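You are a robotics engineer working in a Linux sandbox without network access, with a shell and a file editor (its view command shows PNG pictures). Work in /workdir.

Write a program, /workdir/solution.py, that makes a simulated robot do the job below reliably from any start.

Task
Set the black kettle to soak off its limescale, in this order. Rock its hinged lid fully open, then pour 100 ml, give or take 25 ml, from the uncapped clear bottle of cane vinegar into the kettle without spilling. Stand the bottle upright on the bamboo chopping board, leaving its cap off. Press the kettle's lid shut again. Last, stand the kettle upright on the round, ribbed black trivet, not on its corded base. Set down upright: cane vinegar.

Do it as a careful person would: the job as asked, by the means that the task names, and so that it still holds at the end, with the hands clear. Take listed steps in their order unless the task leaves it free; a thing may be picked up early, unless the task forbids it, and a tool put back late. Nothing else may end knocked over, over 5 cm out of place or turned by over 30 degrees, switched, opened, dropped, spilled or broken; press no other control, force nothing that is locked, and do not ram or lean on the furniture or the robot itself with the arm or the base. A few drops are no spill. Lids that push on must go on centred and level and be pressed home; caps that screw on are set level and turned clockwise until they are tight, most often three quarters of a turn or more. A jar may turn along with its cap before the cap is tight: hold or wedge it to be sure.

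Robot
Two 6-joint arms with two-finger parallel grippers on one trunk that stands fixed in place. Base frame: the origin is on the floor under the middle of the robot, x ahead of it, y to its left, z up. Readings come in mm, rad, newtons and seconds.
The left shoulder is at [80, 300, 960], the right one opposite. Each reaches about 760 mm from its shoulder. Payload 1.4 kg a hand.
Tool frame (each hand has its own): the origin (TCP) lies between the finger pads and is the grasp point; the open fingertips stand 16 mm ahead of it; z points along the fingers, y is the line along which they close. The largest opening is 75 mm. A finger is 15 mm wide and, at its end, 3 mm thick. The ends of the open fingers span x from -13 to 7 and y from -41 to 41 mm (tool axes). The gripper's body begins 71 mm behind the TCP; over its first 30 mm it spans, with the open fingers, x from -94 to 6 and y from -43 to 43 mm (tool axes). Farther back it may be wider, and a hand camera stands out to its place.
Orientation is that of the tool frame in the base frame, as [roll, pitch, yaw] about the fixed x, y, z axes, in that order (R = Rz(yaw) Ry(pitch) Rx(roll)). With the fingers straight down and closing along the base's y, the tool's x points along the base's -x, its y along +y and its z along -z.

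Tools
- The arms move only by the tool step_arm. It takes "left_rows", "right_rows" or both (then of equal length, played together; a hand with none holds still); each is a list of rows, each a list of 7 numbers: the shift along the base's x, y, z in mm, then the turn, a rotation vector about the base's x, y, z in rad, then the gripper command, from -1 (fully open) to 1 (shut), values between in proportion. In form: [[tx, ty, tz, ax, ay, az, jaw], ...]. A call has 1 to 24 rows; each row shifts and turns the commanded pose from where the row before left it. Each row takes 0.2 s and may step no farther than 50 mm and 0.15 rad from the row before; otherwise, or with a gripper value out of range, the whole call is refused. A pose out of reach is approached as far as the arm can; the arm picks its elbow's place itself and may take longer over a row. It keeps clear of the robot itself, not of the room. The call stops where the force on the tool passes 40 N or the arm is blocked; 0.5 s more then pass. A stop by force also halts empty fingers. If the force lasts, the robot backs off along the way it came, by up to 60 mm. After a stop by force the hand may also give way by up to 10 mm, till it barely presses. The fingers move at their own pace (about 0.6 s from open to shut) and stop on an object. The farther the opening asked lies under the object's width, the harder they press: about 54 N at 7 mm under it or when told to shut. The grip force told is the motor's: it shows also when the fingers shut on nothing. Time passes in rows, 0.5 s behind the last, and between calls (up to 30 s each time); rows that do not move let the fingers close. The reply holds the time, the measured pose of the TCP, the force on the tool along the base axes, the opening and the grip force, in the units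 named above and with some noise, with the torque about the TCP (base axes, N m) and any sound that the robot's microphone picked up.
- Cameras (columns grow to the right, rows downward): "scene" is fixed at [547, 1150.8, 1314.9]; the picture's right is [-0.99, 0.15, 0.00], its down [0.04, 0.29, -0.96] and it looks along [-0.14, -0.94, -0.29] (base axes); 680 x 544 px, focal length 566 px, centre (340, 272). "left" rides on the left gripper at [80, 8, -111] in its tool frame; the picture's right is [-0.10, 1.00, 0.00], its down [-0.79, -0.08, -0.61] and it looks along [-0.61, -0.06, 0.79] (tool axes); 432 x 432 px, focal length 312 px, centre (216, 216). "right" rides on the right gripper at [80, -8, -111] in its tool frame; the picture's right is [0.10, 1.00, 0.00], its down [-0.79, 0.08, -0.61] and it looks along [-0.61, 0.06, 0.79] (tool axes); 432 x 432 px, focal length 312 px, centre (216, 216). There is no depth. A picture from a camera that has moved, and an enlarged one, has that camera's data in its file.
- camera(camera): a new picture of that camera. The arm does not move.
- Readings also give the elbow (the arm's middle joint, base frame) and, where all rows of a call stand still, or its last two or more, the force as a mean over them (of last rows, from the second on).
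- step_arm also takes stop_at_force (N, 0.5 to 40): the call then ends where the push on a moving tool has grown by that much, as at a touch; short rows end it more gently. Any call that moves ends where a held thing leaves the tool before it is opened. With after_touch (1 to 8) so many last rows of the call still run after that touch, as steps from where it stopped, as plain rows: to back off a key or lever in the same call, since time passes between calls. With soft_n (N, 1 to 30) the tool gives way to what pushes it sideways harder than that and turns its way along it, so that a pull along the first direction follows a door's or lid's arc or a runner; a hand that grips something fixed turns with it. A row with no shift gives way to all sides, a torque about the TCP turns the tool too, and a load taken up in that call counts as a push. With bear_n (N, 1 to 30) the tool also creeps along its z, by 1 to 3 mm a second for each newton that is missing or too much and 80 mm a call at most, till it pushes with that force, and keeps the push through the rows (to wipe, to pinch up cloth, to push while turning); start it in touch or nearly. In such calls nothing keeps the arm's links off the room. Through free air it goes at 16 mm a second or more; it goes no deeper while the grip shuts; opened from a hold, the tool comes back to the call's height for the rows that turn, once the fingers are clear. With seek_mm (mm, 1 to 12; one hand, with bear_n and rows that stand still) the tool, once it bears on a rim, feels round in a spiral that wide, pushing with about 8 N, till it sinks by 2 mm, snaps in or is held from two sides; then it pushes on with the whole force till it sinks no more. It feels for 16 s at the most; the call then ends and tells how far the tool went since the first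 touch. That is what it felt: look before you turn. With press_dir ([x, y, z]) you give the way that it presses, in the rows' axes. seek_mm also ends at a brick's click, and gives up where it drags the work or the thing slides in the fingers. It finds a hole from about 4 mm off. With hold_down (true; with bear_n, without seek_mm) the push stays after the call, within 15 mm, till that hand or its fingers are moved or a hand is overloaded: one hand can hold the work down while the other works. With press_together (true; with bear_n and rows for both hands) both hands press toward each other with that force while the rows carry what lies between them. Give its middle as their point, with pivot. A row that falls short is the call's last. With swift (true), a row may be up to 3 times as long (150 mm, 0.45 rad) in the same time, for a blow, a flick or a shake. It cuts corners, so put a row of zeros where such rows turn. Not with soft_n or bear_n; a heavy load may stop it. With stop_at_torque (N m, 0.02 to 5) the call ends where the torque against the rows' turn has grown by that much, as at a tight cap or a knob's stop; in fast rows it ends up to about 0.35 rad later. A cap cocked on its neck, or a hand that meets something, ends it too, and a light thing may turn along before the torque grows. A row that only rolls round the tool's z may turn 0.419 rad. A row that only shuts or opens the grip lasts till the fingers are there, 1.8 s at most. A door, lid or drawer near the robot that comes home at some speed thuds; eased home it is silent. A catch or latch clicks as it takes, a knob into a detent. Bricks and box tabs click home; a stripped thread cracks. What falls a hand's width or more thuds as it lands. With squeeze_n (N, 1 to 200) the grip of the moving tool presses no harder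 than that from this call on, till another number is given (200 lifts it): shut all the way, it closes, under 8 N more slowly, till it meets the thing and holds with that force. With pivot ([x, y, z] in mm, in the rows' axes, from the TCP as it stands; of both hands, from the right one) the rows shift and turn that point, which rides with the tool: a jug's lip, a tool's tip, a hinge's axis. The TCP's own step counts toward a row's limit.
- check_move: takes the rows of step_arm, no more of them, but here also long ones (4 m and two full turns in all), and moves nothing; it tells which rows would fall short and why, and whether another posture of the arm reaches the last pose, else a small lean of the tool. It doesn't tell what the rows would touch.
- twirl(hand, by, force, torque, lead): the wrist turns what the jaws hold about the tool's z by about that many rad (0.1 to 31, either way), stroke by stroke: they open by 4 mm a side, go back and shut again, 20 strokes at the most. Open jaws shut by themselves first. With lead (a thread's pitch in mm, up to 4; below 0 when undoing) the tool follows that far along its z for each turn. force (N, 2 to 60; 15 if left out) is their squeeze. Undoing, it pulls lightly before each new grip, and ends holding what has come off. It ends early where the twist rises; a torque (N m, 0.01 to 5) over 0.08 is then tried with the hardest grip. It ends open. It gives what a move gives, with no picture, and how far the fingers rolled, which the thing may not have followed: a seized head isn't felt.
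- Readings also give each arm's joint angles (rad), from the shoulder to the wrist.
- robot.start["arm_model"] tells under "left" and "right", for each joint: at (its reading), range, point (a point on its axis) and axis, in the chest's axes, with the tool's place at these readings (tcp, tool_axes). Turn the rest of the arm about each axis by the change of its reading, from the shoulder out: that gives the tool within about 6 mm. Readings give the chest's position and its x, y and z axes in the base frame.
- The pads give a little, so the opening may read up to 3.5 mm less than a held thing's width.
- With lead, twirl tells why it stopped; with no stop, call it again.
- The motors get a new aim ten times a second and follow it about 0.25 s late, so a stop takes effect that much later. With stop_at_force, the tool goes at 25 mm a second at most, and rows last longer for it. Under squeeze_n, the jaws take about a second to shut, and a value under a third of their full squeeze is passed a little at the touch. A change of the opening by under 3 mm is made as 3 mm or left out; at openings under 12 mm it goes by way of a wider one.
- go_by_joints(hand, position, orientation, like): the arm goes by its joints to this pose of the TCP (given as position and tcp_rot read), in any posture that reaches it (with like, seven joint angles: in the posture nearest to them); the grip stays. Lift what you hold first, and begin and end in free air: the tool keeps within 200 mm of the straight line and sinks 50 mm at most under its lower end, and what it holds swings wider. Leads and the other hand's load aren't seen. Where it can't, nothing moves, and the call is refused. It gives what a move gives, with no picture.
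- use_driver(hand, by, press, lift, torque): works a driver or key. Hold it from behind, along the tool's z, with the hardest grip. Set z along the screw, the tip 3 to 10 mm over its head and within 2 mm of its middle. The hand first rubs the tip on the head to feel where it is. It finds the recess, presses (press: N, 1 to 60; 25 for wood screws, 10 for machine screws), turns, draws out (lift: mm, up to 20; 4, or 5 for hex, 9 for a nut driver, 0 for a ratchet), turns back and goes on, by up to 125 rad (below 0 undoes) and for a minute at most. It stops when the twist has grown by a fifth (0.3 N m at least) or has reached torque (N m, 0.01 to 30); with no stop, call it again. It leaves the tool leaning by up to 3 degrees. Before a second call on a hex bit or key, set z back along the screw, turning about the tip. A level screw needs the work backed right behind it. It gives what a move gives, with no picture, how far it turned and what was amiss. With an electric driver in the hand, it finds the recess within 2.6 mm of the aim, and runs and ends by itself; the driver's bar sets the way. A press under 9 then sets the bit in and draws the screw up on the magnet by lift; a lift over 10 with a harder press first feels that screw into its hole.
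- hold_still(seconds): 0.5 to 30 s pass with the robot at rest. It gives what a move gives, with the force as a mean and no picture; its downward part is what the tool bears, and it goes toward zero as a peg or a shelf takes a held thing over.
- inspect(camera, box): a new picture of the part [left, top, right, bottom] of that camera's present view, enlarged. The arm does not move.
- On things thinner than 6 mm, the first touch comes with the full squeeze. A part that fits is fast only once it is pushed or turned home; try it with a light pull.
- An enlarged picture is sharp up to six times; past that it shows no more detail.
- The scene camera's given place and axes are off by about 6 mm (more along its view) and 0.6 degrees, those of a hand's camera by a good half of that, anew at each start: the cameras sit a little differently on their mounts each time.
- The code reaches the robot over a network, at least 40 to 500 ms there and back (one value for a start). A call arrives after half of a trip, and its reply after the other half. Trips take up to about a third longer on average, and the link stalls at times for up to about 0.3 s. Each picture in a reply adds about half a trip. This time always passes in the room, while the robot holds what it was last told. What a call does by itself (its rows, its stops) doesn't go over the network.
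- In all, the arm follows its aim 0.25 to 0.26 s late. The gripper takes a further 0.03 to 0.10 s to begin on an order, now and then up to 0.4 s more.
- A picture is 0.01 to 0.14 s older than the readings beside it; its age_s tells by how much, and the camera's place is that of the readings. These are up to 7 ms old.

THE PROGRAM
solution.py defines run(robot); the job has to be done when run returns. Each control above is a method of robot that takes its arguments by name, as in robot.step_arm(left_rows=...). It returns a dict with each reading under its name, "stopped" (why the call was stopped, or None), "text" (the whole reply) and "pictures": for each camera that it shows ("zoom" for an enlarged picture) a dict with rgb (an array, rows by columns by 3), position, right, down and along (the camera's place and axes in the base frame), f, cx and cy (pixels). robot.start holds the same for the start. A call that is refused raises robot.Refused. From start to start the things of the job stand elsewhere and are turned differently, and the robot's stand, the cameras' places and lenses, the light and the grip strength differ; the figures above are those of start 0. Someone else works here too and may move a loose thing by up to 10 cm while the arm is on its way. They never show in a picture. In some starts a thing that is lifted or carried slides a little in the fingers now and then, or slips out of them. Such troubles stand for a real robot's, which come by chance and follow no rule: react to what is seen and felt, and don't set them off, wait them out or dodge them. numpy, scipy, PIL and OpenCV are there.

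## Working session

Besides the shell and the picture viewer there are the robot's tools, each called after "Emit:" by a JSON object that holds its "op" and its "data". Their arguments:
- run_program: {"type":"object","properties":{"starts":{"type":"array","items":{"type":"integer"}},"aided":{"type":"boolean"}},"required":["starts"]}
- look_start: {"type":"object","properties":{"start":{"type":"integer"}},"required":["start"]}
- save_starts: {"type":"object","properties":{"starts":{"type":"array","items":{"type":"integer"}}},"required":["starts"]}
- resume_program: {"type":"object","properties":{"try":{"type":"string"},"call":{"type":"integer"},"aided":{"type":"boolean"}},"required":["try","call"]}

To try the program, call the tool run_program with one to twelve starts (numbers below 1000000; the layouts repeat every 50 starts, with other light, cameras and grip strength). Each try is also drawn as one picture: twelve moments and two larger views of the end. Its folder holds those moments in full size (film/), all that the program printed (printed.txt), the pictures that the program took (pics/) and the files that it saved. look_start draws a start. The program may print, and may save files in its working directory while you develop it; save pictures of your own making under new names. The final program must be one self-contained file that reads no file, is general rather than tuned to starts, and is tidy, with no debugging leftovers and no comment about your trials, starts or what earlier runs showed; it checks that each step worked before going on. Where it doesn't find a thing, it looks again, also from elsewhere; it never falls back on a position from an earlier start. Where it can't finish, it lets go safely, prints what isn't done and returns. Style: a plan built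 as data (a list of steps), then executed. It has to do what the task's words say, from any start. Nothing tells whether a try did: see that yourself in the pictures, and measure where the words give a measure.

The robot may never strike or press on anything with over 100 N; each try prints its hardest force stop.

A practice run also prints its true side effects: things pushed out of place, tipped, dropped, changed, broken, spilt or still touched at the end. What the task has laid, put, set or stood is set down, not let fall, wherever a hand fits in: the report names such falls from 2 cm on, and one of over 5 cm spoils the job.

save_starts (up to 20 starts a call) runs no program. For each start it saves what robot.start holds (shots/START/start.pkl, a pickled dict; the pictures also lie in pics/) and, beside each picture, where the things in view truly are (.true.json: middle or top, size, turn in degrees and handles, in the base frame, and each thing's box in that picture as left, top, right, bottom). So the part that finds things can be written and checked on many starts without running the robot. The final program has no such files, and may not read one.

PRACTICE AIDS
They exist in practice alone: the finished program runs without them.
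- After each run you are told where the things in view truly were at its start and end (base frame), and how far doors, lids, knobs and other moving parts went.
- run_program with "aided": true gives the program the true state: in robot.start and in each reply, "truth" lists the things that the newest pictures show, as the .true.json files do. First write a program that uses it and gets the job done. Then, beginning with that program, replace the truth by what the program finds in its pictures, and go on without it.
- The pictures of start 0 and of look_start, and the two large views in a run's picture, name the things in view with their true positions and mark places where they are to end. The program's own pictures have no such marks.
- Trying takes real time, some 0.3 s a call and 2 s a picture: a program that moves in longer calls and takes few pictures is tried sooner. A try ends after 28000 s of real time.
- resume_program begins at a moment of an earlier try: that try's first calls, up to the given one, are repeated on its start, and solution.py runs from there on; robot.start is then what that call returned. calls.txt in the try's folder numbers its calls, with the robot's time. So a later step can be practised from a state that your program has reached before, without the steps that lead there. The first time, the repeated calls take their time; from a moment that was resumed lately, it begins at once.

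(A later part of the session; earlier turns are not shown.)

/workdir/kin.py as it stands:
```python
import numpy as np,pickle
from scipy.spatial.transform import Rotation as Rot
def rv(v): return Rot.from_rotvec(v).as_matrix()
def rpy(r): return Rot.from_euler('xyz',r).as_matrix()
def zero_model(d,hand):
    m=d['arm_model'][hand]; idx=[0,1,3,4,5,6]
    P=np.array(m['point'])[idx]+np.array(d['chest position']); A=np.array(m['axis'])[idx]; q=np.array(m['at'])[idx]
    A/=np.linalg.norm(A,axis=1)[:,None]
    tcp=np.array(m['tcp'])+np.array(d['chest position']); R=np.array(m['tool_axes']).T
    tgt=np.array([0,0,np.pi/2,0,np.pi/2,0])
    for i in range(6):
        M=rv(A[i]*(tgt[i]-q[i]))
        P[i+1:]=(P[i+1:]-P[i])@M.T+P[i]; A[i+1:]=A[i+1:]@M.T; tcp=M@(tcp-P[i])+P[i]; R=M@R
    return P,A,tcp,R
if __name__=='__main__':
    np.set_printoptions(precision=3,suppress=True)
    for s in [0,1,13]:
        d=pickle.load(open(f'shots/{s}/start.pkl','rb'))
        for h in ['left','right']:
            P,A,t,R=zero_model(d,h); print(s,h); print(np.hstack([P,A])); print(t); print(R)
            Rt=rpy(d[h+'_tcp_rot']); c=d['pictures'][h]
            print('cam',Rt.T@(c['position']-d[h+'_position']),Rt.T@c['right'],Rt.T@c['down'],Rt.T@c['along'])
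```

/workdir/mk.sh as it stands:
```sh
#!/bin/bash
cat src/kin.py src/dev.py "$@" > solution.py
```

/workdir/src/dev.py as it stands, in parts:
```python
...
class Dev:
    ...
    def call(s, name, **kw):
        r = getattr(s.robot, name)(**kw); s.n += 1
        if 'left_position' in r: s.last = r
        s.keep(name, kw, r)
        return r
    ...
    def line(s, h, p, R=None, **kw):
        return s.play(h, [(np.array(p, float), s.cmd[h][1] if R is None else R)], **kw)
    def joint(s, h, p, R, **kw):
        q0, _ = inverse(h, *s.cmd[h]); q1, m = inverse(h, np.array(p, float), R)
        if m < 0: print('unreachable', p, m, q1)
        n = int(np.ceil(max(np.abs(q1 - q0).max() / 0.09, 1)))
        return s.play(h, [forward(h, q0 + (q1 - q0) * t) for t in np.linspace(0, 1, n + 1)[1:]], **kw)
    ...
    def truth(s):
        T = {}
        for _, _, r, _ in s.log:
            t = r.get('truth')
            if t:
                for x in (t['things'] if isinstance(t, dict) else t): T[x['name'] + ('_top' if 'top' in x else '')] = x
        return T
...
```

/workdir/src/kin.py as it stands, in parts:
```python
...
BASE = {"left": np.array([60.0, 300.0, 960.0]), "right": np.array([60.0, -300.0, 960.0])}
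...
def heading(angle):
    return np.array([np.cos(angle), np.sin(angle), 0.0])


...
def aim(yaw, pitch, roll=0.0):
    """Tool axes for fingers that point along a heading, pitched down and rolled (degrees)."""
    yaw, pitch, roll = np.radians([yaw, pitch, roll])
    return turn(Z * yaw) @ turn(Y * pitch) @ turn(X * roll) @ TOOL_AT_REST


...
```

Emit:
{"op": "run_program", "data": {"starts": [0], "aided": true}}

```text
start 0: the program ran to its end; ended at 45 s after 28 calls; force stops 0; side effects: none; picture: runs/004_start0/film.png
truly, at the start (base frame, mm): kettle lid middle [484.0, -261.0, 1099.0], turned to -0.0 degrees (shut 0.0, open 82.0); cane vinegar bottle middle [594.0, 169.0, 1001.0], turned -107.0 degrees; kettle middle [469.0, -237.0, 998.0], turned 122.0 degrees; chopping board top [510.0, 470.0, 918.0], turned -90.0 degrees; trivet top [430.0, 40.0, 918.0], turned -90.0 degrees; bottle cap middle [450.0, 190.0, 909.0], turned -90.0 degrees; mug middle [430.0, -460.0, 947.0], turned -150.0 degrees; spotted baking dish middle [450.0, 500.0, 939.0], turned -105.0 degrees; browned chicken drumstick middle [480.0, 464.0, 947.0], turned -90.0 degrees; browned chicken thigh middle [434.0, 540.0, 946.0], turned -90.0 degrees; bamboo chopping board middle [515.0, 469.0, 914.0], turned -92.0 degrees; trivet middle [430.0, 40.0, 909.0], turned -90.0 degrees; kettle switch middle [539.0, -166.0, 922.0], turned to -0.0 degrees (shut 0.0, open 14.0)
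truly, at the end (base frame, mm): kettle lid middle [484.0, -261.0, 1099.0], turned to -0.0 degrees (shut 0.0, open 82.0); cane vinegar bottle middle [594.0, 169.0, 1001.0], turned -107.0 degrees; kettle middle [469.0, -237.0, 998.0], turned 122.0 degrees; chopping board top [510.0, 470.0, 918.0], turned -90.0 degrees; trivet top [430.0, 40.0, 918.0], turned -90.0 degrees; bottle cap middle [450.0, 190.0, 909.0], turned -90.0 degrees; trivet middle [430.0, 40.0, 909.0], turned -90.0 degrees; lime middle [709.0, 5.0, 929.0], turned -92.0 degrees; browned chicken drumstick middle [480.0, 464.0, 947.0], turned -90.0 degrees; lime middle [687.0, -33.0, 930.0], turned -92.0 degrees; bamboo chopping board middle [515.0, 469.0, 914.0], turned -92.0 degrees; glass measuring jug middle [780.0, 288.0, 961.0], turned 67.0 degrees; mug middle [430.0, -460.0, 947.0], turned -150.0 degrees; spotted baking dish middle [450.0, 500.0, 939.0], turned -105.0 degrees; copper wire basket middle [743.0, -44.0, 950.0], turned -90.0 degrees; red onion middle [704.0, -80.0, 934.0], turned -92.0 degrees
truly, parts that move: kettle lid turns from 0 (shut) to 82 (open) degrees: -0 at the start, -0 to -0 on the way, -0 at the end; kettle switch turns from 0 (shut) to 14 (open) degrees: -0 at the start, -0 to -0 on the way, -0 at the end
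ick', 'browned chicken thigh', 'bamboo chopping board', 'trivet', 'kettle switch'])
1 back t 0.9 p [ 247.7 -462.3 1034.2] err [-2.3  0.9 -0.4] [ 0.   0.1 -0. ] F [-2.6, 0.9, -2.1] T [-0.04, -0.02, 0.09] gap 75.1 0.1 None 
2 ready t 3.1 p [ 329.1 -302.2 1195.8] err [-0.9 -2.2 -4.2] [ 0.1  0.9 -0.1] F [-0.5, -0.9, -3.4] T [0.0, 0.04, 0.09] gap 75.1 0.1 None 
4 back t 4.8 p [ 252.1  300.6 1032.3] err [ 2.1  0.6 -1. ] [-0.  -0.3 -0. ] F [2.6, 0.8, 2.2] T [-0.02, 0.0, 0.04] gap 75.1 0.0 None 
5 ready t 6.8 p [ 329.4  302.1 1196.2] err [-0.6  2.1 -3.8] [-0.1  1.  -0. ] F [-0.8, -1.2, -5.5] T [0.06, -0.05, 0.03] gap 75.1 0.1 None 
3.89 times; it has an f, cx and cy of its own dict_keys(['stopped', 'text', '3.89 times; it has an f, cx and cy of its own', 'truth', 'pictures'])
{'position': array([ 547. , 1150.8, 1314.9]), 'right': array([-0.99,  0.15,  0.  ]), 'down': array([ 0.04,  0.29, -0.96]), 'along': array([-0.14, -0.94, -0.29]), 'f': 2199.4, 'cx': 545.9, 'cy': 435.2, 'age_s': 0.025, 'rgb': (544, 680, 3)}
3.89 times; it has an f, cx and cy of its own dict_keys(['stopped', 'text', '3.89 times; it has an f, cx and cy of its own', 'truth', 'pictures'])
{'position': array([ 547. , 1150.8, 1314.9]), 'right': array([-0.99,  0.15,  0.  ]), 'down': array([ 0.04,  0.29, -0.96]), 'along': array([-0.14, -0.94, -0.29]), 'f': 2199.4, 'cx': 763.5, 'cy': 237.0, 'age_s': 0.021, 'rgb': (544, 680, 3)}
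10 view t 10.1 p [ 363.9 -261.1 1209.4] err [-0.1 -0.1  0.4] [ 0.4 -0.5  0.3] F [-1.8, -2.4, -6.4] T [-0.03, -0.05, 0.1] gap 75.1 0.0 None 
12 view t 11.8 p [ 401.  -260.7 1171.9] err [-3.   0.3  2.9] [ 0.  -0.6  0.1] F [-2.8, 0.0, -3.2] T [-0.04, -0.04, -0.03] gap 75.1 0.0 None 
14 view t 15.3 p [ 436.1 -320.7 1236.5] err [ 2.1  0.3 -2.5] [-0.6  0.7  0. ] F [1.9, 0.1, 1.1] T [-0.06, 0.06, -0.04] gap 75.1 0.0 None 
16 view t 21.1 p [ 434.3 -201.8 1238.8] err [ 0.3 -0.8 -0.2] [ 0.7  0.  -0.3] F [1.8, 0.2, 3.6] T [0.1, 0.04, 0.01] gap 75.1 0.0 None 
19 view t 29.9 p [ 436.7 -290.6 1270.2] err [2.7 0.4 1.2] [-0.5 -0.2  0.2] F [1.0, 0.3, 4.2] T [0.0, -0.02, 0.1] gap 75.1 0.0 None 
22 view t 38.2 p [ 445.6  206.8 1101. ] err [-2.7  2.1  1. ] [ 0.  -0.2  0.2] F [-5.7, 1.9, -6.7] T [-0.04, -0.02, -0.06] gap 75.1 0.0 None 
24 view t 41.0 p [ 478.1  198.4 1036.8] err [ 0.6  0.8 -3.2] [0.1 0.5 0.2] F [7.1, -0.8, 4.5] T [-0.04, 0.1, -0.03] gap 75.1 0.1 None 
26 view t 43.6 p [ 516.9  188.5 1026.7] err [ 0.6  0.4 -3.3] [0.2 0.9 0.2] F [1.3, 0.7, -1.0] T [0.01, 0.09, -0.1] gap 75.1 0.0 None
```

```bash
cd /workdir; ls runs/004_start0/pics | grep png | tr '\n' ' '; cat > mont.py <<'E'
import sys,numpy as np,cv2
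# mont.py out cols size gamma files...
out,cols,size,g=sys.argv[1],int(sys.argv[2]),int(sys.argv[3]),float(sys.argv[4]); ims=[]
for f in sys.argv[5:]:
    im=cv2.imread(f); s=size/im.shape[0]; im=cv2.resize(im,None,fx=s,fy=s,interpolation=cv2.INTER_AREA if s<1 else cv2.INTER_CUBIC)
    im=(255*(im/255.)**g).astype(np.uint8); cv2.putText(im,f.split('/')[-1][:-4],(3,14),0,0.5,(0,255,255),1); ims.append(im)
W=max(i.shape[1] for i in ims); H=max(i.shape[0] for i in ims)
ims=[np.pad(i,((0,H-i.shape[0]),(0,W-i.shape[1]),(0,0))) for i in ims]
while len(ims)%cols: ims.append(ims[0]*0)
cv2.imwrite(out,np.vstack([np.hstack(ims[i:i+cols]) for i in range(0,len(ims),cols)]))
E
P=runs/004_start0/pics; python3 mont.py v/m.png 4 432 0.8 $(ls $P/*_right.png $P/*_left.png | grep -v 000_); python3 mont.py v/m2.png 2 544 1 $P/*zoom*.png
```

```text
000_left.png 000_right.png 000_scene.png 003_right.png 007_left.png 008_scene.png 009_zoom.png 010_zoom.png 012_right.png 014_right.png 017_right.png 020_right.png 024_right.png 028_left.png 031_left.png 033_left.png 034_scene.png 
```

View /workdir/v/m.png

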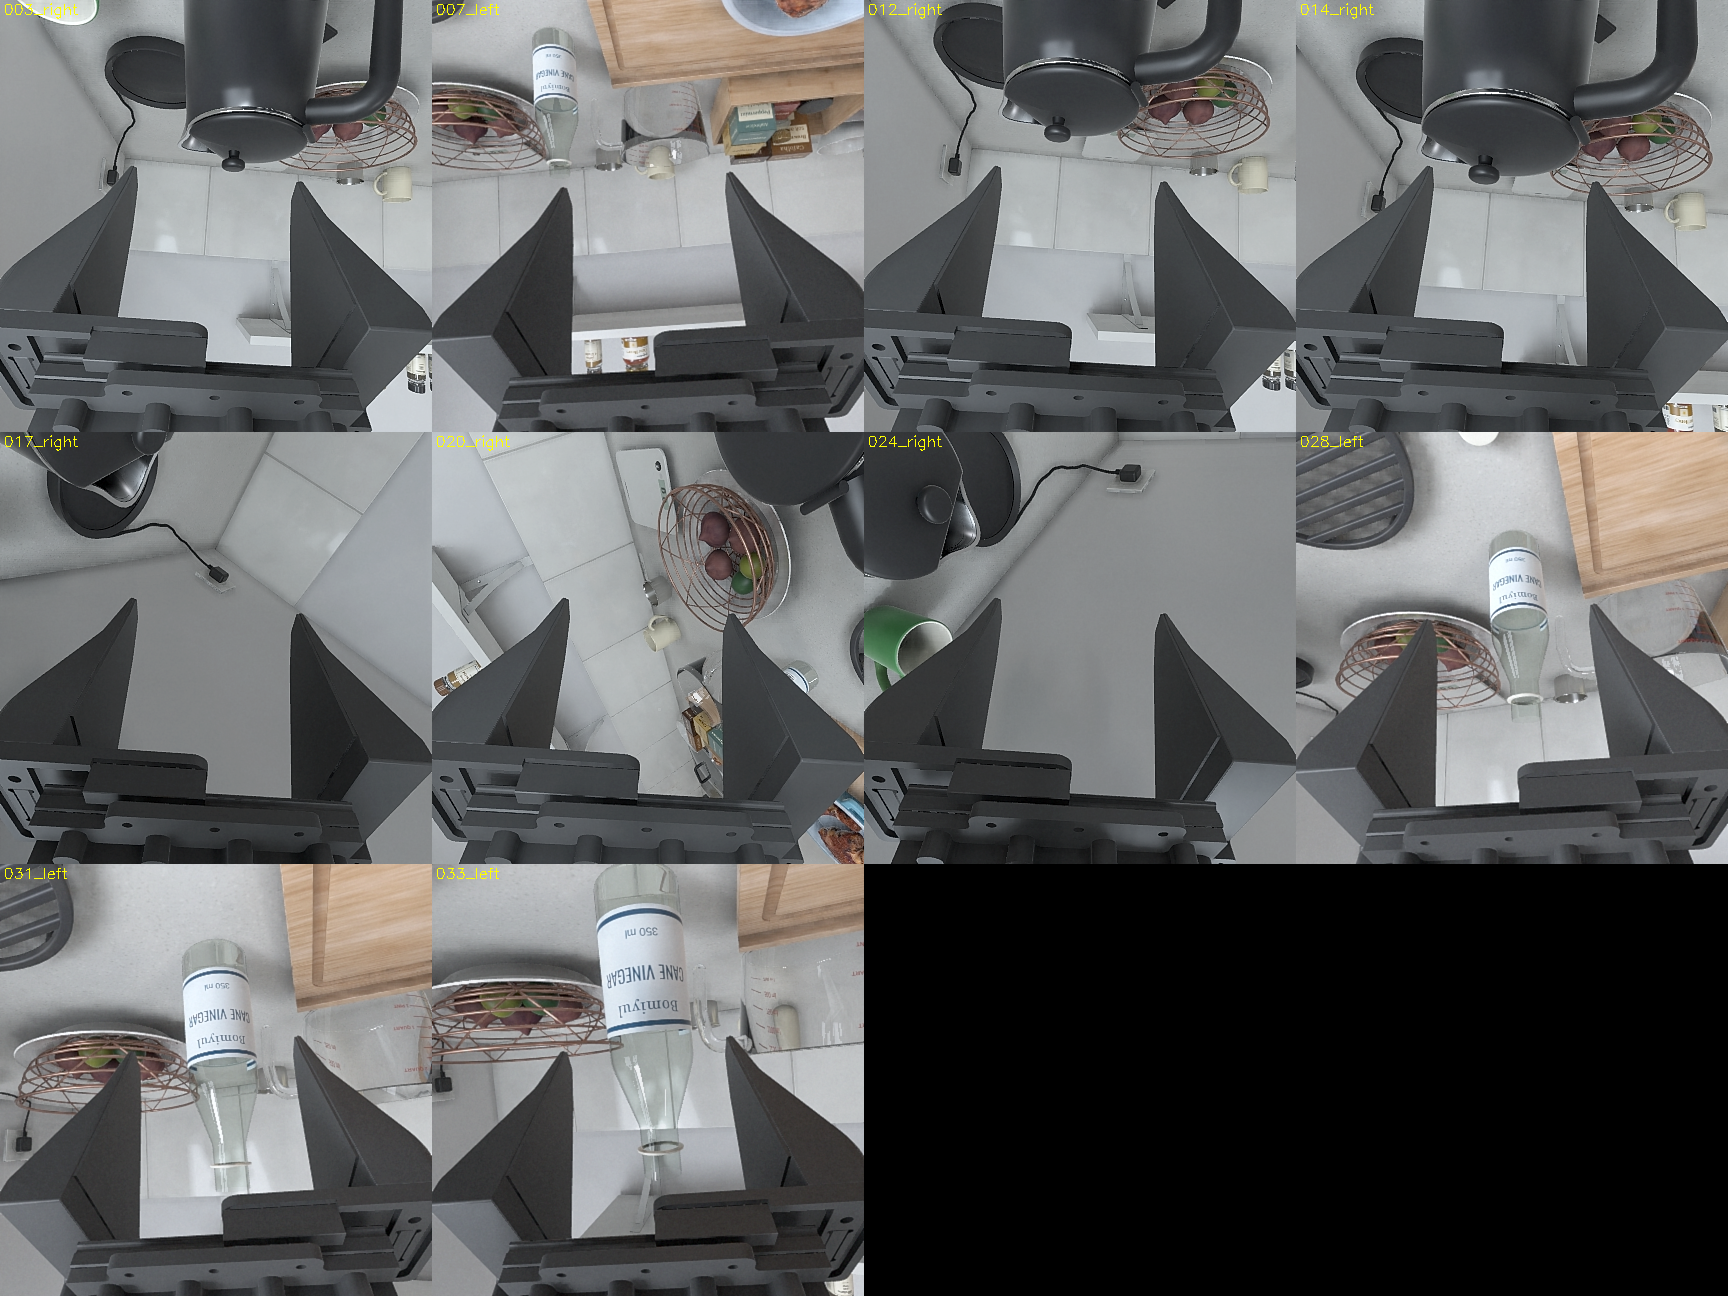

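View /workdir/v/m2.png

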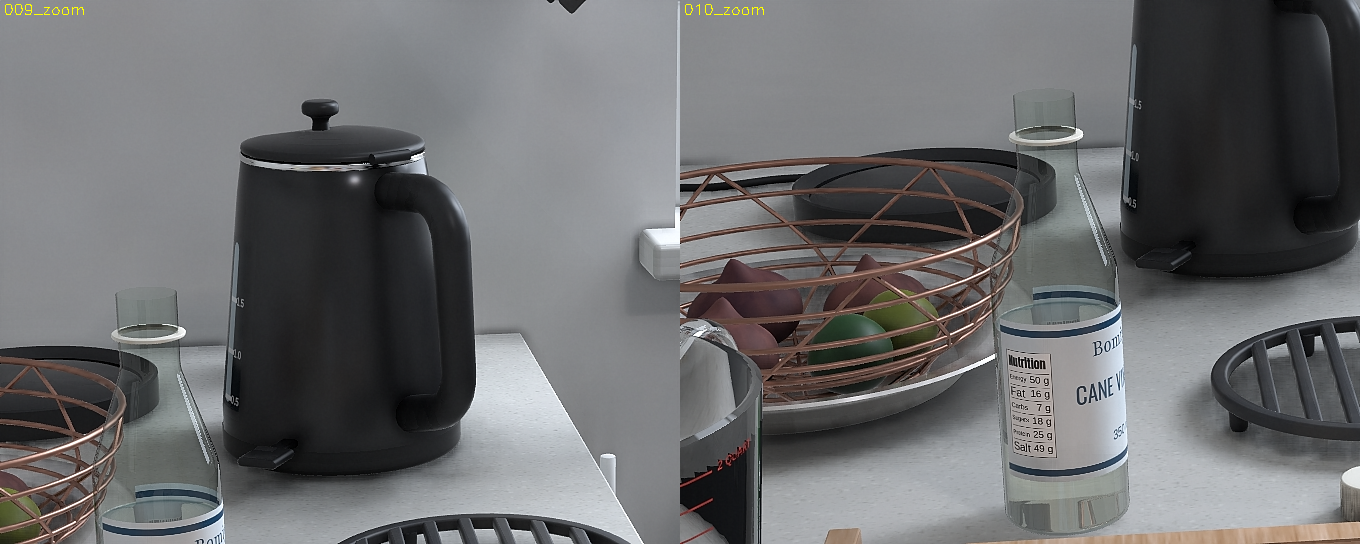

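```bash
cd /workdir; cat > lg.py <<'E'
exec(open('/workdir/src/kin.py').read())
import pickle,glob,json,sys
np.set_printoptions(precision=2,suppress=True,linewidth=200)
def load(run):
    f=glob.glob(f'/workdir/runs/{run}*/log.pkl')[0]
    L=pickle.load(open(f,'rb'))
    for name,kw,r,cmd in L:
        for p in r['pictures'].values(): p['rgb']=cv2.imdecode(p['rgb'],1)
    return L
def proj(p,P):
    v=np.asarray(P,float)-p['position']; z=v@p['along']
    return np.stack([p['cx']+p['f']*(v@p['right'])/z,p['cy']+p['f']*(v@p['down'])/z],-1)
E
python3 - <<'E'
exec(open('lg.py').read())
L=load('004')
for i,(n,kw,r,cmd) in enumerate(L):
    if n=='camera' and i in(3,6,11,23,25):
        p=r['pictures'][kw['camera']]
        print(i,kw, type(r['truth']), [k for k in r['truth']] if isinstance(r['truth'],dict) else len(r['truth']))
        for t in (r['truth']['things'] if isinstance(r['truth'],dict) else r['truth']):
            if 'box' in t: print('   ',t['name'],t['box'],proj(p,t['centre']))
print(L[3][2]['truth'][:3])
E
```

```text
3 {'camera': 'right'} <class 'list'> 13
6 {'camera': 'left'} <class 'list'> 13
11 {'camera': 'right'} <class 'list'> 12
23 {'camera': 'left'} <class 'list'> 16
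25 {'camera': 'left'} <class 'list'> 16
[{'name': 'kettle lid', 'centre': [484.0, -261.0, 1099.0], 'handles': [[493.0, -275.0, 1122.0]], 'moves': 'turns', 'axis': [-0.85, -0.53, 0.0], 'pivot': [454.0, -212.0, 1099.0], 'now': -0.0, 'shut_open': [0.0, 82.0]}, {'name': 'cane vinegar bottle', 'centre': [594.0, 169.0, 1001.0], 'size': [58.0, 58.0, 203.0], 'yaw': -107.0, 'tilt': 0, 'foot_top_z': [900.0, 1103.0]}, {'name': 'kettle', 'centre': [469.0, -237.0, 998.0], 'size': [219.0, 156.0, 196.0], 'yaw': 122.0, 'tilt': 0, 'foot_top_z': [900.0, 1096.0], 'handles': [[420.0, -158.0, 1013.0]]}]
```

```bash
cd /workdir; cat >> src/dev.py <<'E'
def project(p,P):
    v=np.asarray(P,float)-p['position']; z=v@p['along']
    return np.stack([p['cx']+p['f']*(v@p['right'])/z,p['cy']+p['f']*(v@p['down'])/z],-1)
def zoom(d,cam,pic,P,half):
    c=project(pic,P); r=half*pic['f']/((np.asarray(P)-pic['position'])@pic['along'])
    H,W=pic['rgb'].shape[:2]
    b=[int(max(0,c[0]-r)),int(max(0,c[1]-r)),int(min(W,c[0]+r)),int(min(H,c[1]+r))]
    return d.call('inspect',camera=cam,box=b)['pictures']['zoom']
def ready(d,h):
    p,R=d.cmd[h]
    d.line(h,[min(p[0],250),p[1],p[2]]); d.joint(h,[250,BASE[h][1],1200],aim(0,46))
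E
cat > e2.py <<'E'
def main(d):
    for h in ['right','left']: ready(d,h)
    sc=d.call('camera',camera='scene')['pictures']['scene']
    T=d.truth()
    K=np.array(T['kettle lid']['centre']); B=np.array(T['cane vinegar bottle']['centre'])
    zoom(d,'scene',sc,K-[0,0,85],150); zoom(d,'scene',sc,B,125); zoom(d,'scene',sc,T['trivet']['centre'],125)
    yaw=np.degrees(np.arctan2(K[1]+300,K[0]-60))
    for back,z,pt in [(230,1110,64),(110,1140,52)]:
        d.joint('right',np.r_[(K-back*heading(np.radians(yaw)))[:2],z],aim(yaw,pt)); d.call('camera',camera='right')
    yaw=np.degrees(np.arctan2(B[1]-300,B[0]-60))
    for back,z,pt in [(170,1100,58),(70,1020,38)]:
        d.joint('left',np.r_[(B-back*heading(np.radians(yaw)))[:2],z],aim(yaw,pt)); d.call('camera',camera='left')
E
./mk.sh e2.py
```

```text
(no output)
```

Emit:
{"op": "run_program", "data": {"starts": [1,2,3,8,9,10], "aided": true}}

```text
start 1: the program ran to its end; ended at 17 s after 16 calls; force stops 0; side effects: none; picture: runs/005_start1/film.png
truly, at the start (base frame, mm): kettle lid middle [520.0, -240.0, 1099.0], turned to -0.0 degrees (shut 0.0, open 82.0); cane vinegar bottle middle [666.0, 137.0, 1001.0], turned 17.0 degrees; kettle middle [535.0, -216.0, 998.0], turned 60.0 degrees; chopping board top [610.0, 470.0, 918.0], turned -90.0 degrees; trivet top [503.0, 23.0, 918.0], turned -1.0 degrees; bottle cap middle [550.0, 190.0, 909.0], turned -90.0 degrees; mug middle [530.0, -460.0, 947.0], turned -150.0 degrees; spotted baking dish middle [550.0, 500.0, 939.0], turned -105.0 degrees; kettle switch middle [630.0, -243.0, 922.0], turned to -0.0 degrees (shut 0.0, open 14.0); trivet middle [503.0, 23.0, 909.0], turned -1.0 degrees; browned chicken drumstick middle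 [580.0, 464.0, 947.0], turned -90.0 degrees; browned chicken thigh middle [534.0, 540.0, 946.0], turned -90.0 degrees; bamboo chopping board middle [615.0, 469.0, 914.0], turned -92.0 degrees; crockery cupboard door middle [455.0, 287.0, 510.0], turned to 0.0 degrees (shut 0.0, open 94.0)
truly, at the end (base frame, mm): kettle lid middle [520.0, -240.0, 1099.0], turned to -0.0 degrees (shut 0.0, open 82.0); cane vinegar bottle middle [666.0, 137.0, 1001.0], turned 17.0 degrees; kettle middle [535.0, -216.0, 998.0], turned 60.0 degrees; chopping board top [610.0, 470.0, 918.0], turned -90.0 degrees; trivet top [503.0, 23.0, 918.0], turned -1.0 degrees; bottle cap middle [550.0, 190.0, 909.0], turned -90.0 degrees; trivet middle [503.0, 23.0, 909.0], turned -1.0 degrees; lime middle [809.0, 5.0, 929.0], turned -92.0 degrees; lime middle [787.0, -33.0, 930.0], turned -92.0 degrees; mug middle [530.0, -460.0, 947.0], turned -150.0 degrees; kettle switch middle [630.0, -243.0, 922.0], turned to -0.0 degrees (shut 0.0, open 14.0); browned chicken drumstick middle [580.0, 464.0, 947.0], turned -90.0 degrees; red onion middle [804.0, -80.0, 934.0], turned -92.0 degrees; copper wire basket middle [843.0, -44.0, 950.0], turned -90.0 degrees; white deep plate middle [843.0, -44.0, 918.0], turned -90.0 degrees; bamboo chopping board middle [615.0, 469.0, 914.0], turned -92.0 degrees
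truly, parts that move: kettle lid turns from 0 (shut) to 82 (open) degrees: -0 at the start, -0 to -0 on the way, -0 at the end; kettle switch turns from 0 (shut) to 14 (open) degrees: -0 at the start, -0 to -0 on the way, -0 at the end; crockery cupboard door turns from 0 (shut) to 94 (open) degrees: 0 at the start, 0 to 0 on the way, 0 at the end

start 2: the program ran to its end; ended at 18 s after 16 calls; force stops 0; side effects: none; picture: runs/005_start2/film.png
truly, at the start (base frame, mm): kettle lid middle [487.0, -148.0, 1099.0], turned to -0.0 degrees (shut 0.0, open 82.0); cane vinegar bottle middle [614.0, 156.0, 1001.0], turned 85.0 degrees; kettle middle [473.0, -173.0, 998.0], turned -118.0 degrees; chopping board top [560.0, 520.0, 918.0], turned -90.0 degrees; trivet top [466.0, 86.0, 918.0], turned 170.0 degrees; kettle switch middle [377.0, -148.0, 922.0], turned to -0.0 degrees (shut 0.0, open 14.0); bottle cap middle [500.0, 240.0, 909.0], turned -90.0 degrees; mug middle [480.0, -410.0, 947.0], turned -150.0 degrees; trivet middle [466.0, 86.0, 909.0], turned 170.0 degrees; spotted baking dish middle [500.0, 550.0, 939.0], turned -105.0 degrees; browned chicken drumstick middle [530.0, 514.0, 947.0], turned -90.0 degrees; bamboo chopping board middle [565.0, 519.0, 914.0], turned -92.0 degrees; browned chicken thigh middle [484.0, 590.0, 946.0], turned -90.0 degrees; crockery cupboard door middle [405.0, 337.0, 510.0], turned to 0.0 degrees (shut 0.0, open 94.0); kettle base middle [749.0, -337.0, 911.0], turned 180.0 degrees
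truly, at the end (base frame, mm): kettle lid middle [487.0, -148.0, 1099.0], turned to -0.0 degrees (shut 0.0, open 82.0); cane vinegar bottle middle [614.0, 156.0, 1001.0], turned 85.0 degrees; kettle middle [473.0, -173.0, 998.0], turned -118.0 degrees; chopping board top [560.0, 520.0, 918.0], turned -90.0 degrees; trivet top [466.0, 86.0, 918.0], turned 170.0 degrees; bottle cap middle [500.0, 240.0, 909.0], turned -90.0 degrees; trivet middle [466.0, 86.0, 909.0], turned 170.0 degrees; kettle switch middle [377.0, -148.0, 922.0], turned to -0.0 degrees (shut 0.0, open 14.0); lime middle [759.0, 55.0, 929.0], turned -92.0 degrees; lime middle [737.0, 17.0, 930.0], turned -92.0 degrees; red onion middle [754.0, -30.0, 934.0], turned -92.0 degrees; copper wire basket middle [793.0, 6.0, 950.0], turned -90.0 degrees; white deep plate middle [793.0, 6.0, 918.0], turned -90.0 degrees; mug middle [480.0, -410.0, 947.0], turned -150.0 degrees; red onion middle [826.0, 39.0, 933.0], turned -90.0 degrees; glass measuring jug middle [830.0, 338.0, 961.0], turned 67.0 degrees
truly, parts that move: kettle lid turns from 0 (shut) to 82 (open) degrees: -0 at the start, -0 to -0 on the way, -0 at the end; kettle switch turns from 0 (shut) to 14 (open) degrees: -0 at the start, -0 to -0 on the way, -0 at the end; crockery cupboard door turns from 0 (shut) to 94 (open) degrees: 0 at the start, 0 to 0 on the way, 0 at the end

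start 3: the program ran to its end; ended at 19 s after 16 calls; force stops 0; side effects: none; picture: runs/005_start3/film.png
truly, at the start (base frame, mm): kettle lid middle [490.0, -139.0, 1099.0], turned to -0.0 degrees (shut 0.0, open 82.0); cane vinegar bottle middle [615.0, 121.0, 1001.0], turned 74.0 degrees; kettle middle [518.0, -139.0, 998.0], turned 2.0 degrees; trivet top [446.0, 89.0, 918.0], turned 87.0 degrees; bottle cap middle [500.0, 240.0, 909.0], turned -90.0 degrees; mug middle [480.0, -410.0, 947.0], turned -150.0 degrees; trivet middle [446.0, 89.0, 909.0], turned 87.0 degrees; spotted baking dish middle [500.0, 550.0, 939.0], turned -105.0 degrees; browned chicken drumstick middle [530.0, 514.0, 947.0], turned -90.0 degrees; bamboo chopping board middle [565.0, 519.0, 914.0], turned -92.0 degrees; browned chicken thigh middle [484.0, 590.0, 946.0], turned -90.0 degrees; crockery cupboard door middle [405.0, 337.0, 510.0], turned to 0.0 degrees (shut 0.0, open 94.0); kettle base middle [749.0, -337.0, 911.0], turned 180.0 degrees
truly, at the end (base frame, mm): kettle lid middle [490.0, -139.0, 1099.0], turned to -0.0 degrees (shut 0.0, open 82.0); cane vinegar bottle middle [615.0, 121.0, 1001.0], turned 74.0 degrees; kettle middle [518.0, -139.0, 998.0], turned 2.0 degrees; trivet top [446.0, 89.0, 918.0], turned 87.0 degrees; bottle cap middle [500.0, 240.0, 909.0], turned -90.0 degrees; trivet middle [446.0, 89.0, 909.0], turned 87.0 degrees; lime middle [737.0, 17.0, 930.0], turned -92.0 degrees; lime middle [759.0, 55.0, 929.0], turned -92.0 degrees; kettle switch middle [546.0, -235.0, 922.0], turned to -0.0 degrees (shut 0.0, open 14.0); red onion middle [754.0, -30.0, 934.0], turned -92.0 degrees; copper wire basket middle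 [793.0, 6.0, 950.0], turned -90.0 degrees; white deep plate middle [793.0, 6.0, 918.0], turned -90.0 degrees; red onion middle [826.0, 39.0, 933.0], turned -90.0 degrees; red onion middle [826.0, -26.0, 936.0], turned -90.0 degrees; glass measuring jug middle [830.0, 338.0, 961.0], turned 67.0 degrees; browned chicken drumstick middle [530.0, 514.0, 947.0], turned -90.0 degrees
truly, parts that move: kettle lid turns from 0 (shut) to 82 (open) degrees: -0 at the start, -0 to -0 on the way, -0 at the end; crockery cupboard door turns from 0 (shut) to 94 (open) degrees: 0 at the start, 0 to 0 on the way, 0 at the end; kettle switch turns from 0 (shut) to 14 (open) degrees: -0 at the start, -0 to -0 on the way, -0 at the end

start 8: the program ran to its end; ended at 21 s after 16 calls; force stops 0; side effects: none; picture: runs/005_start8/film.png
truly, at the start (base frame, mm): kettle lid middle [558.0, -307.0, 1099.0], turned to -0.0 degrees (shut 0.0, open 82.0); cane vinegar bottle middle [749.0, 46.0, 1001.0], turned 92.0 degrees; kettle middle [585.0, -300.0, 998.0], turned 14.0 degrees; chopping board top [660.0, 370.0, 918.0], turned -90.0 degrees; trivet top [580.0, -60.0, 918.0], turned -90.0 degrees; spotted baking dish middle [601.0, 400.0, 939.0], turned -105.0 degrees; browned chicken thigh middle [584.0, 440.0, 946.0], turned -90.0 degrees; browned chicken drumstick middle [630.0, 364.0, 947.0], turned -90.0 degrees; bamboo chopping board middle [665.0, 369.0, 914.0], turned -92.0 degrees; trivet middle [580.0, -60.0, 909.0], turned -90.0 degrees; crockery cupboard door middle [505.0, 187.0, 510.0], turned to 0.0 degrees (shut 0.0, open 94.0)
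truly, at the end (base frame, mm): kettle lid middle [558.0, -307.0, 1099.0], turned to -0.0 degrees (shut 0.0, open 82.0); cane vinegar bottle middle [749.0, 46.0, 1001.0], turned 92.0 degrees; kettle middle [585.0, -300.0, 998.0], turned 14.0 degrees; chopping board top [660.0, 370.0, 918.0], turned -90.0 degrees; trivet top [580.0, -60.0, 918.0], turned -90.0 degrees; bottle cap middle [600.0, 90.0, 909.0], turned -90.0 degrees; trivet middle [580.0, -60.0, 909.0], turned -90.0 degrees; lime middle [859.0, -95.0, 929.0], turned -92.0 degrees; lime middle [837.0, -133.0, 930.0], turned -92.0 degrees; browned chicken drumstick middle [630.0, 364.0, 947.0], turned -90.0 degrees; bamboo chopping board middle [665.0, 369.0, 914.0], turned -92.0 degrees; glass measuring jug middle [930.0, 188.0, 961.0], turned 67.0 degrees; copper wire basket middle [893.0, -144.0, 950.0], turned -90.0 degrees; spotted baking dish middle [601.0, 400.0, 939.0], turned -105.0 degrees; red onion middle [854.0, -180.0, 934.0], turned -92.0 degrees; red onion middle [926.0, -111.0, 933.0], turned -90.0 degrees
truly, parts that move: kettle lid turns from 0 (shut) to 82 (open) degrees: -0 at the start, -0 to -0 on the way, -0 at the end; crockery cupboard door turns from 0 (shut) to 94 (open) degrees: 0 at the start, 0 to 0 on the way, 0 at the end
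unreachable [ 589.49  104.8  1100.  ] -0.7384442474385776 [-0.35  0.89  0.24  1.45  0.    0.  ]
unreachable [ 683.32   70.21 1020.  ] -0.29428560709517343 [-0.35  1.1   0.24  0.89 -0.    0.  ]

start 9: the program ran to its end; ended at 18 s after 16 calls; force stops 0; side effects: none; picture: runs/005_start9/film.png
truly, at the start (base frame, mm): kettle lid middle [578.0, -241.0, 1099.0], turned to -0.0 degrees (shut 0.0, open 82.0); cane vinegar bottle middle [674.0, 135.0, 1001.0], turned 78.0 degrees; kettle middle [550.0, -239.0, 998.0], turned 176.0 degrees; chopping board top [610.0, 420.0, 918.0], turned -90.0 degrees; kettle switch middle [533.0, -140.0, 922.0], turned to -0.0 degrees (shut 0.0, open 14.0); spotted baking dish middle [550.0, 450.0, 939.0], turned -105.0 degrees; bottle cap middle [550.0, 140.0, 909.0], turned -90.0 degrees; browned chicken thigh middle [534.0, 490.0, 946.0], turned -90.0 degrees; mug middle [530.0, -510.0, 947.0], turned -150.0 degrees; browned chicken drumstick middle [580.0, 414.0, 947.0], turned -90.0 degrees; bamboo chopping board middle [615.0, 419.0, 914.0], turned -92.0 degrees; trivet middle [512.0, -4.0, 909.0], turned -11.0 degrees; crockery cupboard door middle [455.0, 237.0, 510.0], turned to 0.0 degrees (shut 0.0, open 94.0)
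truly, at the end (base frame, mm): kettle lid middle [578.0, -241.0, 1099.0], turned to -0.0 degrees (shut 0.0, open 82.0); cane vinegar bottle middle [674.0, 135.0, 1001.0], turned 78.0 degrees; kettle middle [550.0, -239.0, 998.0], turned 176.0 degrees; chopping board top [610.0, 420.0, 918.0], turned -90.0 degrees; trivet top [512.0, -4.0, 918.0], turned -11.0 degrees; bottle cap middle [550.0, 140.0, 909.0], turned -90.0 degrees; trivet middle [512.0, -4.0, 909.0], turned -11.0 degrees; kettle switch middle [533.0, -140.0, 922.0], turned to -0.0 degrees (shut 0.0, open 14.0); browned chicken drumstick middle [580.0, 414.0, 947.0], turned -90.0 degrees; bamboo chopping board middle [615.0, 419.0, 914.0], turned -92.0 degrees; lime middle [809.0, -45.0, 929.0], turned -92.0 degrees; glass measuring jug middle [880.0, 238.0, 961.0], turned 67.0 degrees; spotted baking dish middle [550.0, 450.0, 939.0], turned -105.0 degrees; lime middle [787.0, -83.0, 930.0], turned -92.0 degrees; mug middle [530.0, -510.0, 947.0], turned -150.0 degrees; copper wire basket middle [843.0, -94.0, 950.0], turned -90.0 degrees
truly, parts that move: kettle lid turns from 0 (shut) to 82 (open) degrees: -0 at the start, -0 to -0 on the way, -0 at the end; kettle switch turns from 0 (shut) to 14 (open) degrees: -0 at the start, -0 to -0 on the way, -0 at the end; crockery cupboard door turns from 0 (shut) to 94 (open) degrees: 0 at the start, 0 to 0 on the way, 0 at the end
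unreachable [ 509.82  179.12 1100.  ] -0.00962669290100564 [-0.26  0.63  0.52  1.43 -0.   -0.  ]

start 10: the program ran to its end; ended at 18 s after 16 calls; force stops 0; side effects: none; picture: runs/005_start10/film.png
truly, at the start (base frame, mm): kettle lid middle [491.0, -198.0, 1099.0], turned to -0.0 degrees (shut 0.0, open 82.0); cane vinegar bottle middle [656.0, 161.0, 1001.0], turned -16.0 degrees; kettle middle [518.0, -206.0, 998.0], turned -17.0 degrees; chopping board top [560.0, 470.0, 918.0], turned -90.0 degrees; trivet top [457.0, 20.0, 918.0], turned -101.0 degrees; bottle cap middle [500.0, 190.0, 909.0], turned -90.0 degrees; mug middle [480.0, -460.0, 947.0], turned -150.0 degrees; spotted baking dish middle [500.0, 500.0, 939.0], turned -105.0 degrees; browned chicken drumstick middle [530.0, 464.0, 947.0], turned -90.0 degrees; browned chicken thigh middle [484.0, 540.0, 946.0], turned -90.0 degrees; bamboo chopping board middle [565.0, 469.0, 914.0], turned -92.0 degrees; trivet middle [457.0, 20.0, 909.0], turned -101.0 degrees; crockery cupboard door middle [405.0, 287.0, 510.0], turned to 0.0 degrees (shut 0.0, open 94.0)
truly, at the end (base frame, mm): kettle lid middle [491.0, -198.0, 1099.0], turned to -0.0 degrees (shut 0.0, open 82.0); cane vinegar bottle middle [656.0, 161.0, 1001.0], turned -16.0 degrees; kettle middle [518.0, -206.0, 998.0], turned -17.0 degrees; chopping board top [560.0, 470.0, 918.0], turned -90.0 degrees; trivet top [457.0, 20.0, 918.0], turned -101.0 degrees; bottle cap middle [500.0, 190.0, 909.0], turned -90.0 degrees; trivet middle [457.0, 20.0, 909.0], turned -101.0 degrees; lime middle [759.0, 5.0, 929.0], turned -92.0 degrees; lime middle [737.0, -33.0, 930.0], turned -92.0 degrees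; kettle switch middle [512.0, -306.0, 922.0], turned to -0.0 degrees (shut 0.0, open 14.0); glass measuring jug middle [830.0, 288.0, 961.0], turned 67.0 degrees; browned chicken drumstick middle [530.0, 464.0, 947.0], turned -90.0 degrees; bamboo chopping board middle [565.0, 469.0, 914.0], turned -92.0 degrees; copper wire basket middle [793.0, -44.0, 950.0], turned -90.0 degrees; red onion middle [826.0, -11.0, 933.0], turned -90.0 degrees; white deep plate middle [793.0, -44.0, 918.0], turned -90.0 degrees
truly, parts that move: kettle lid turns from 0 (shut) to 82 (open) degrees: -0 at the start, -0 to -0 on the way, -0 at the end; crockery cupboard door turns from 0 (shut) to 94 (open) degrees: 0 at the start, 0 to 0 on the way, 0 at the end; kettle switch turns from 0 (shut) to 14 (open) degrees: -0 at the start, -0 to -0 on the way, -0 at the end
```

```bash
cd /workdir; python3 - <<'E'
exec(open('lg.py').read())
ims=[]
for run in ['004_start0']+[f'005_start{s}/' for s in [1,2,3,8,9,10]]:
    L=load(run.rstrip('/') if run[-1]!='/' else run+'.'[:0]) if 0 else None
    L=pickle.load(open(f'runs/{run}/log.pkl','rb'))
    z=[cv2.imdecode(r['pictures']['zoom']['rgb'],1) for n,kw,r,c in L if n=='inspect'][1]
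    w=z.shape[1]//2; c=z[:,w-95:w+115] if run[:3]=='004' else z[:,w-105:w+105]
    ims.append(cv2.resize(c,(273,707),interpolation=cv2.INTER_CUBIC))
cv2.imwrite('v/m.png',np.hstack(ims)[:,:,::-1])
E
```

```text
(no output)
```

View /workdir/v/m.png

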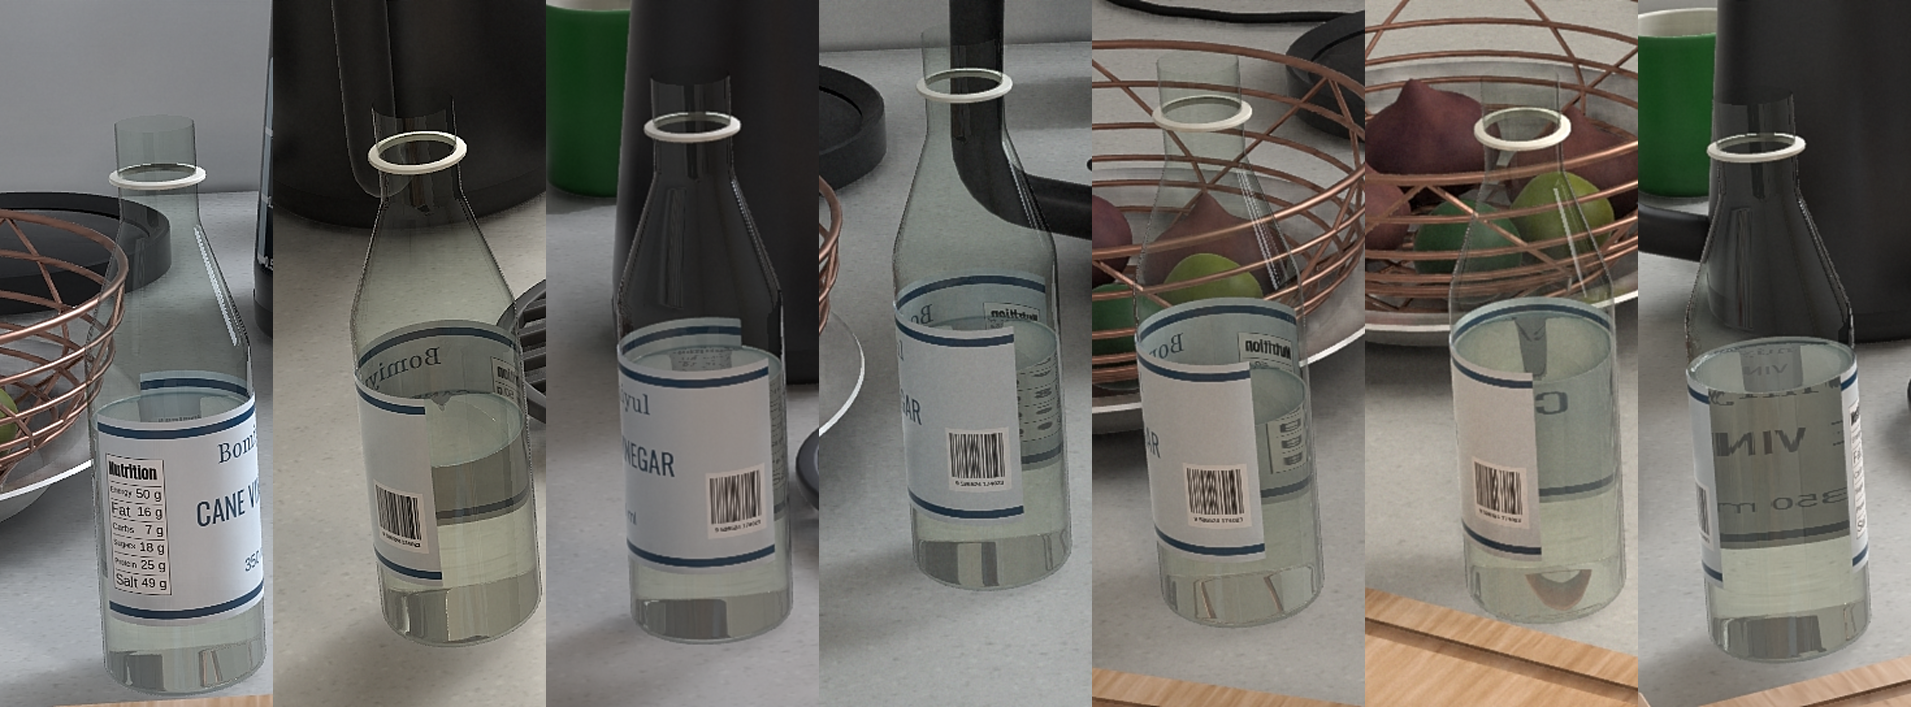

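```bash
cd /workdir; cat >> lg.py <<'E'
def loadp(path):
    L=pickle.load(open(f'/workdir/runs/{path}/log.pkl','rb'))
    for name,kw,r,cmd in L:
        for p in r['pictures'].values(): p['rgb']=cv2.imdecode(p['rgb'],1)
    return L
def truthof(L,upto=None):
    T={}
    for n,kw,r,c in L[:upto]:
        for x in r.get('truth') or []: T[x['name']+('_top' if 'top' in x else '')]=x
    return T
def pics(L): return [(i,kw.get('camera',c),c,p) for i,(n,kw,r,cmd) in enumerate(L) for c,p in r['pictures'].items()]
def gam(im,g=0.6): return (255*(im/255.)**g).astype(np.uint8)
def save(f,im): cv2.imwrite('/workdir/v/'+f,im[:,:,::-1])
E
python3 - <<'E'
exec(open('lg.py').read())
ims=[]
for s in [10,9]:
    L=loadp(f'005_start{s}'); T=truthof(L); p=[p for i,cam,c,p in pics(L) if c=='zoom'][0]
    K=np.array(T['kettle lid']['centre'])-[0,0,199]; a=np.radians(T['kettle']['yaw']); u=heading(a)
    xs=np.arange(-100,150,0.28); zs=np.arange(245,-30,-0.28)
    P=K+xs[None,:,None]*u+zs[:,None,None]*Z
    uv=proj(p,P).astype(np.float32); im=gam(cv2.remap(p['rgb'],uv[...,0],uv[...,1],cv2.INTER_CUBIC),0.55)
    for x in range(-100,150,20):
        for z in range(-20,245,20): cv2.circle(im,(int((x+100)/.28),int((245-z)/.28)),3 if x==0 or z%100==0 else 1,(255,0,0),-1)
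    ims.append(im)
save('m.png',np.hstack(ims))
E
```

```text
(no output)
```

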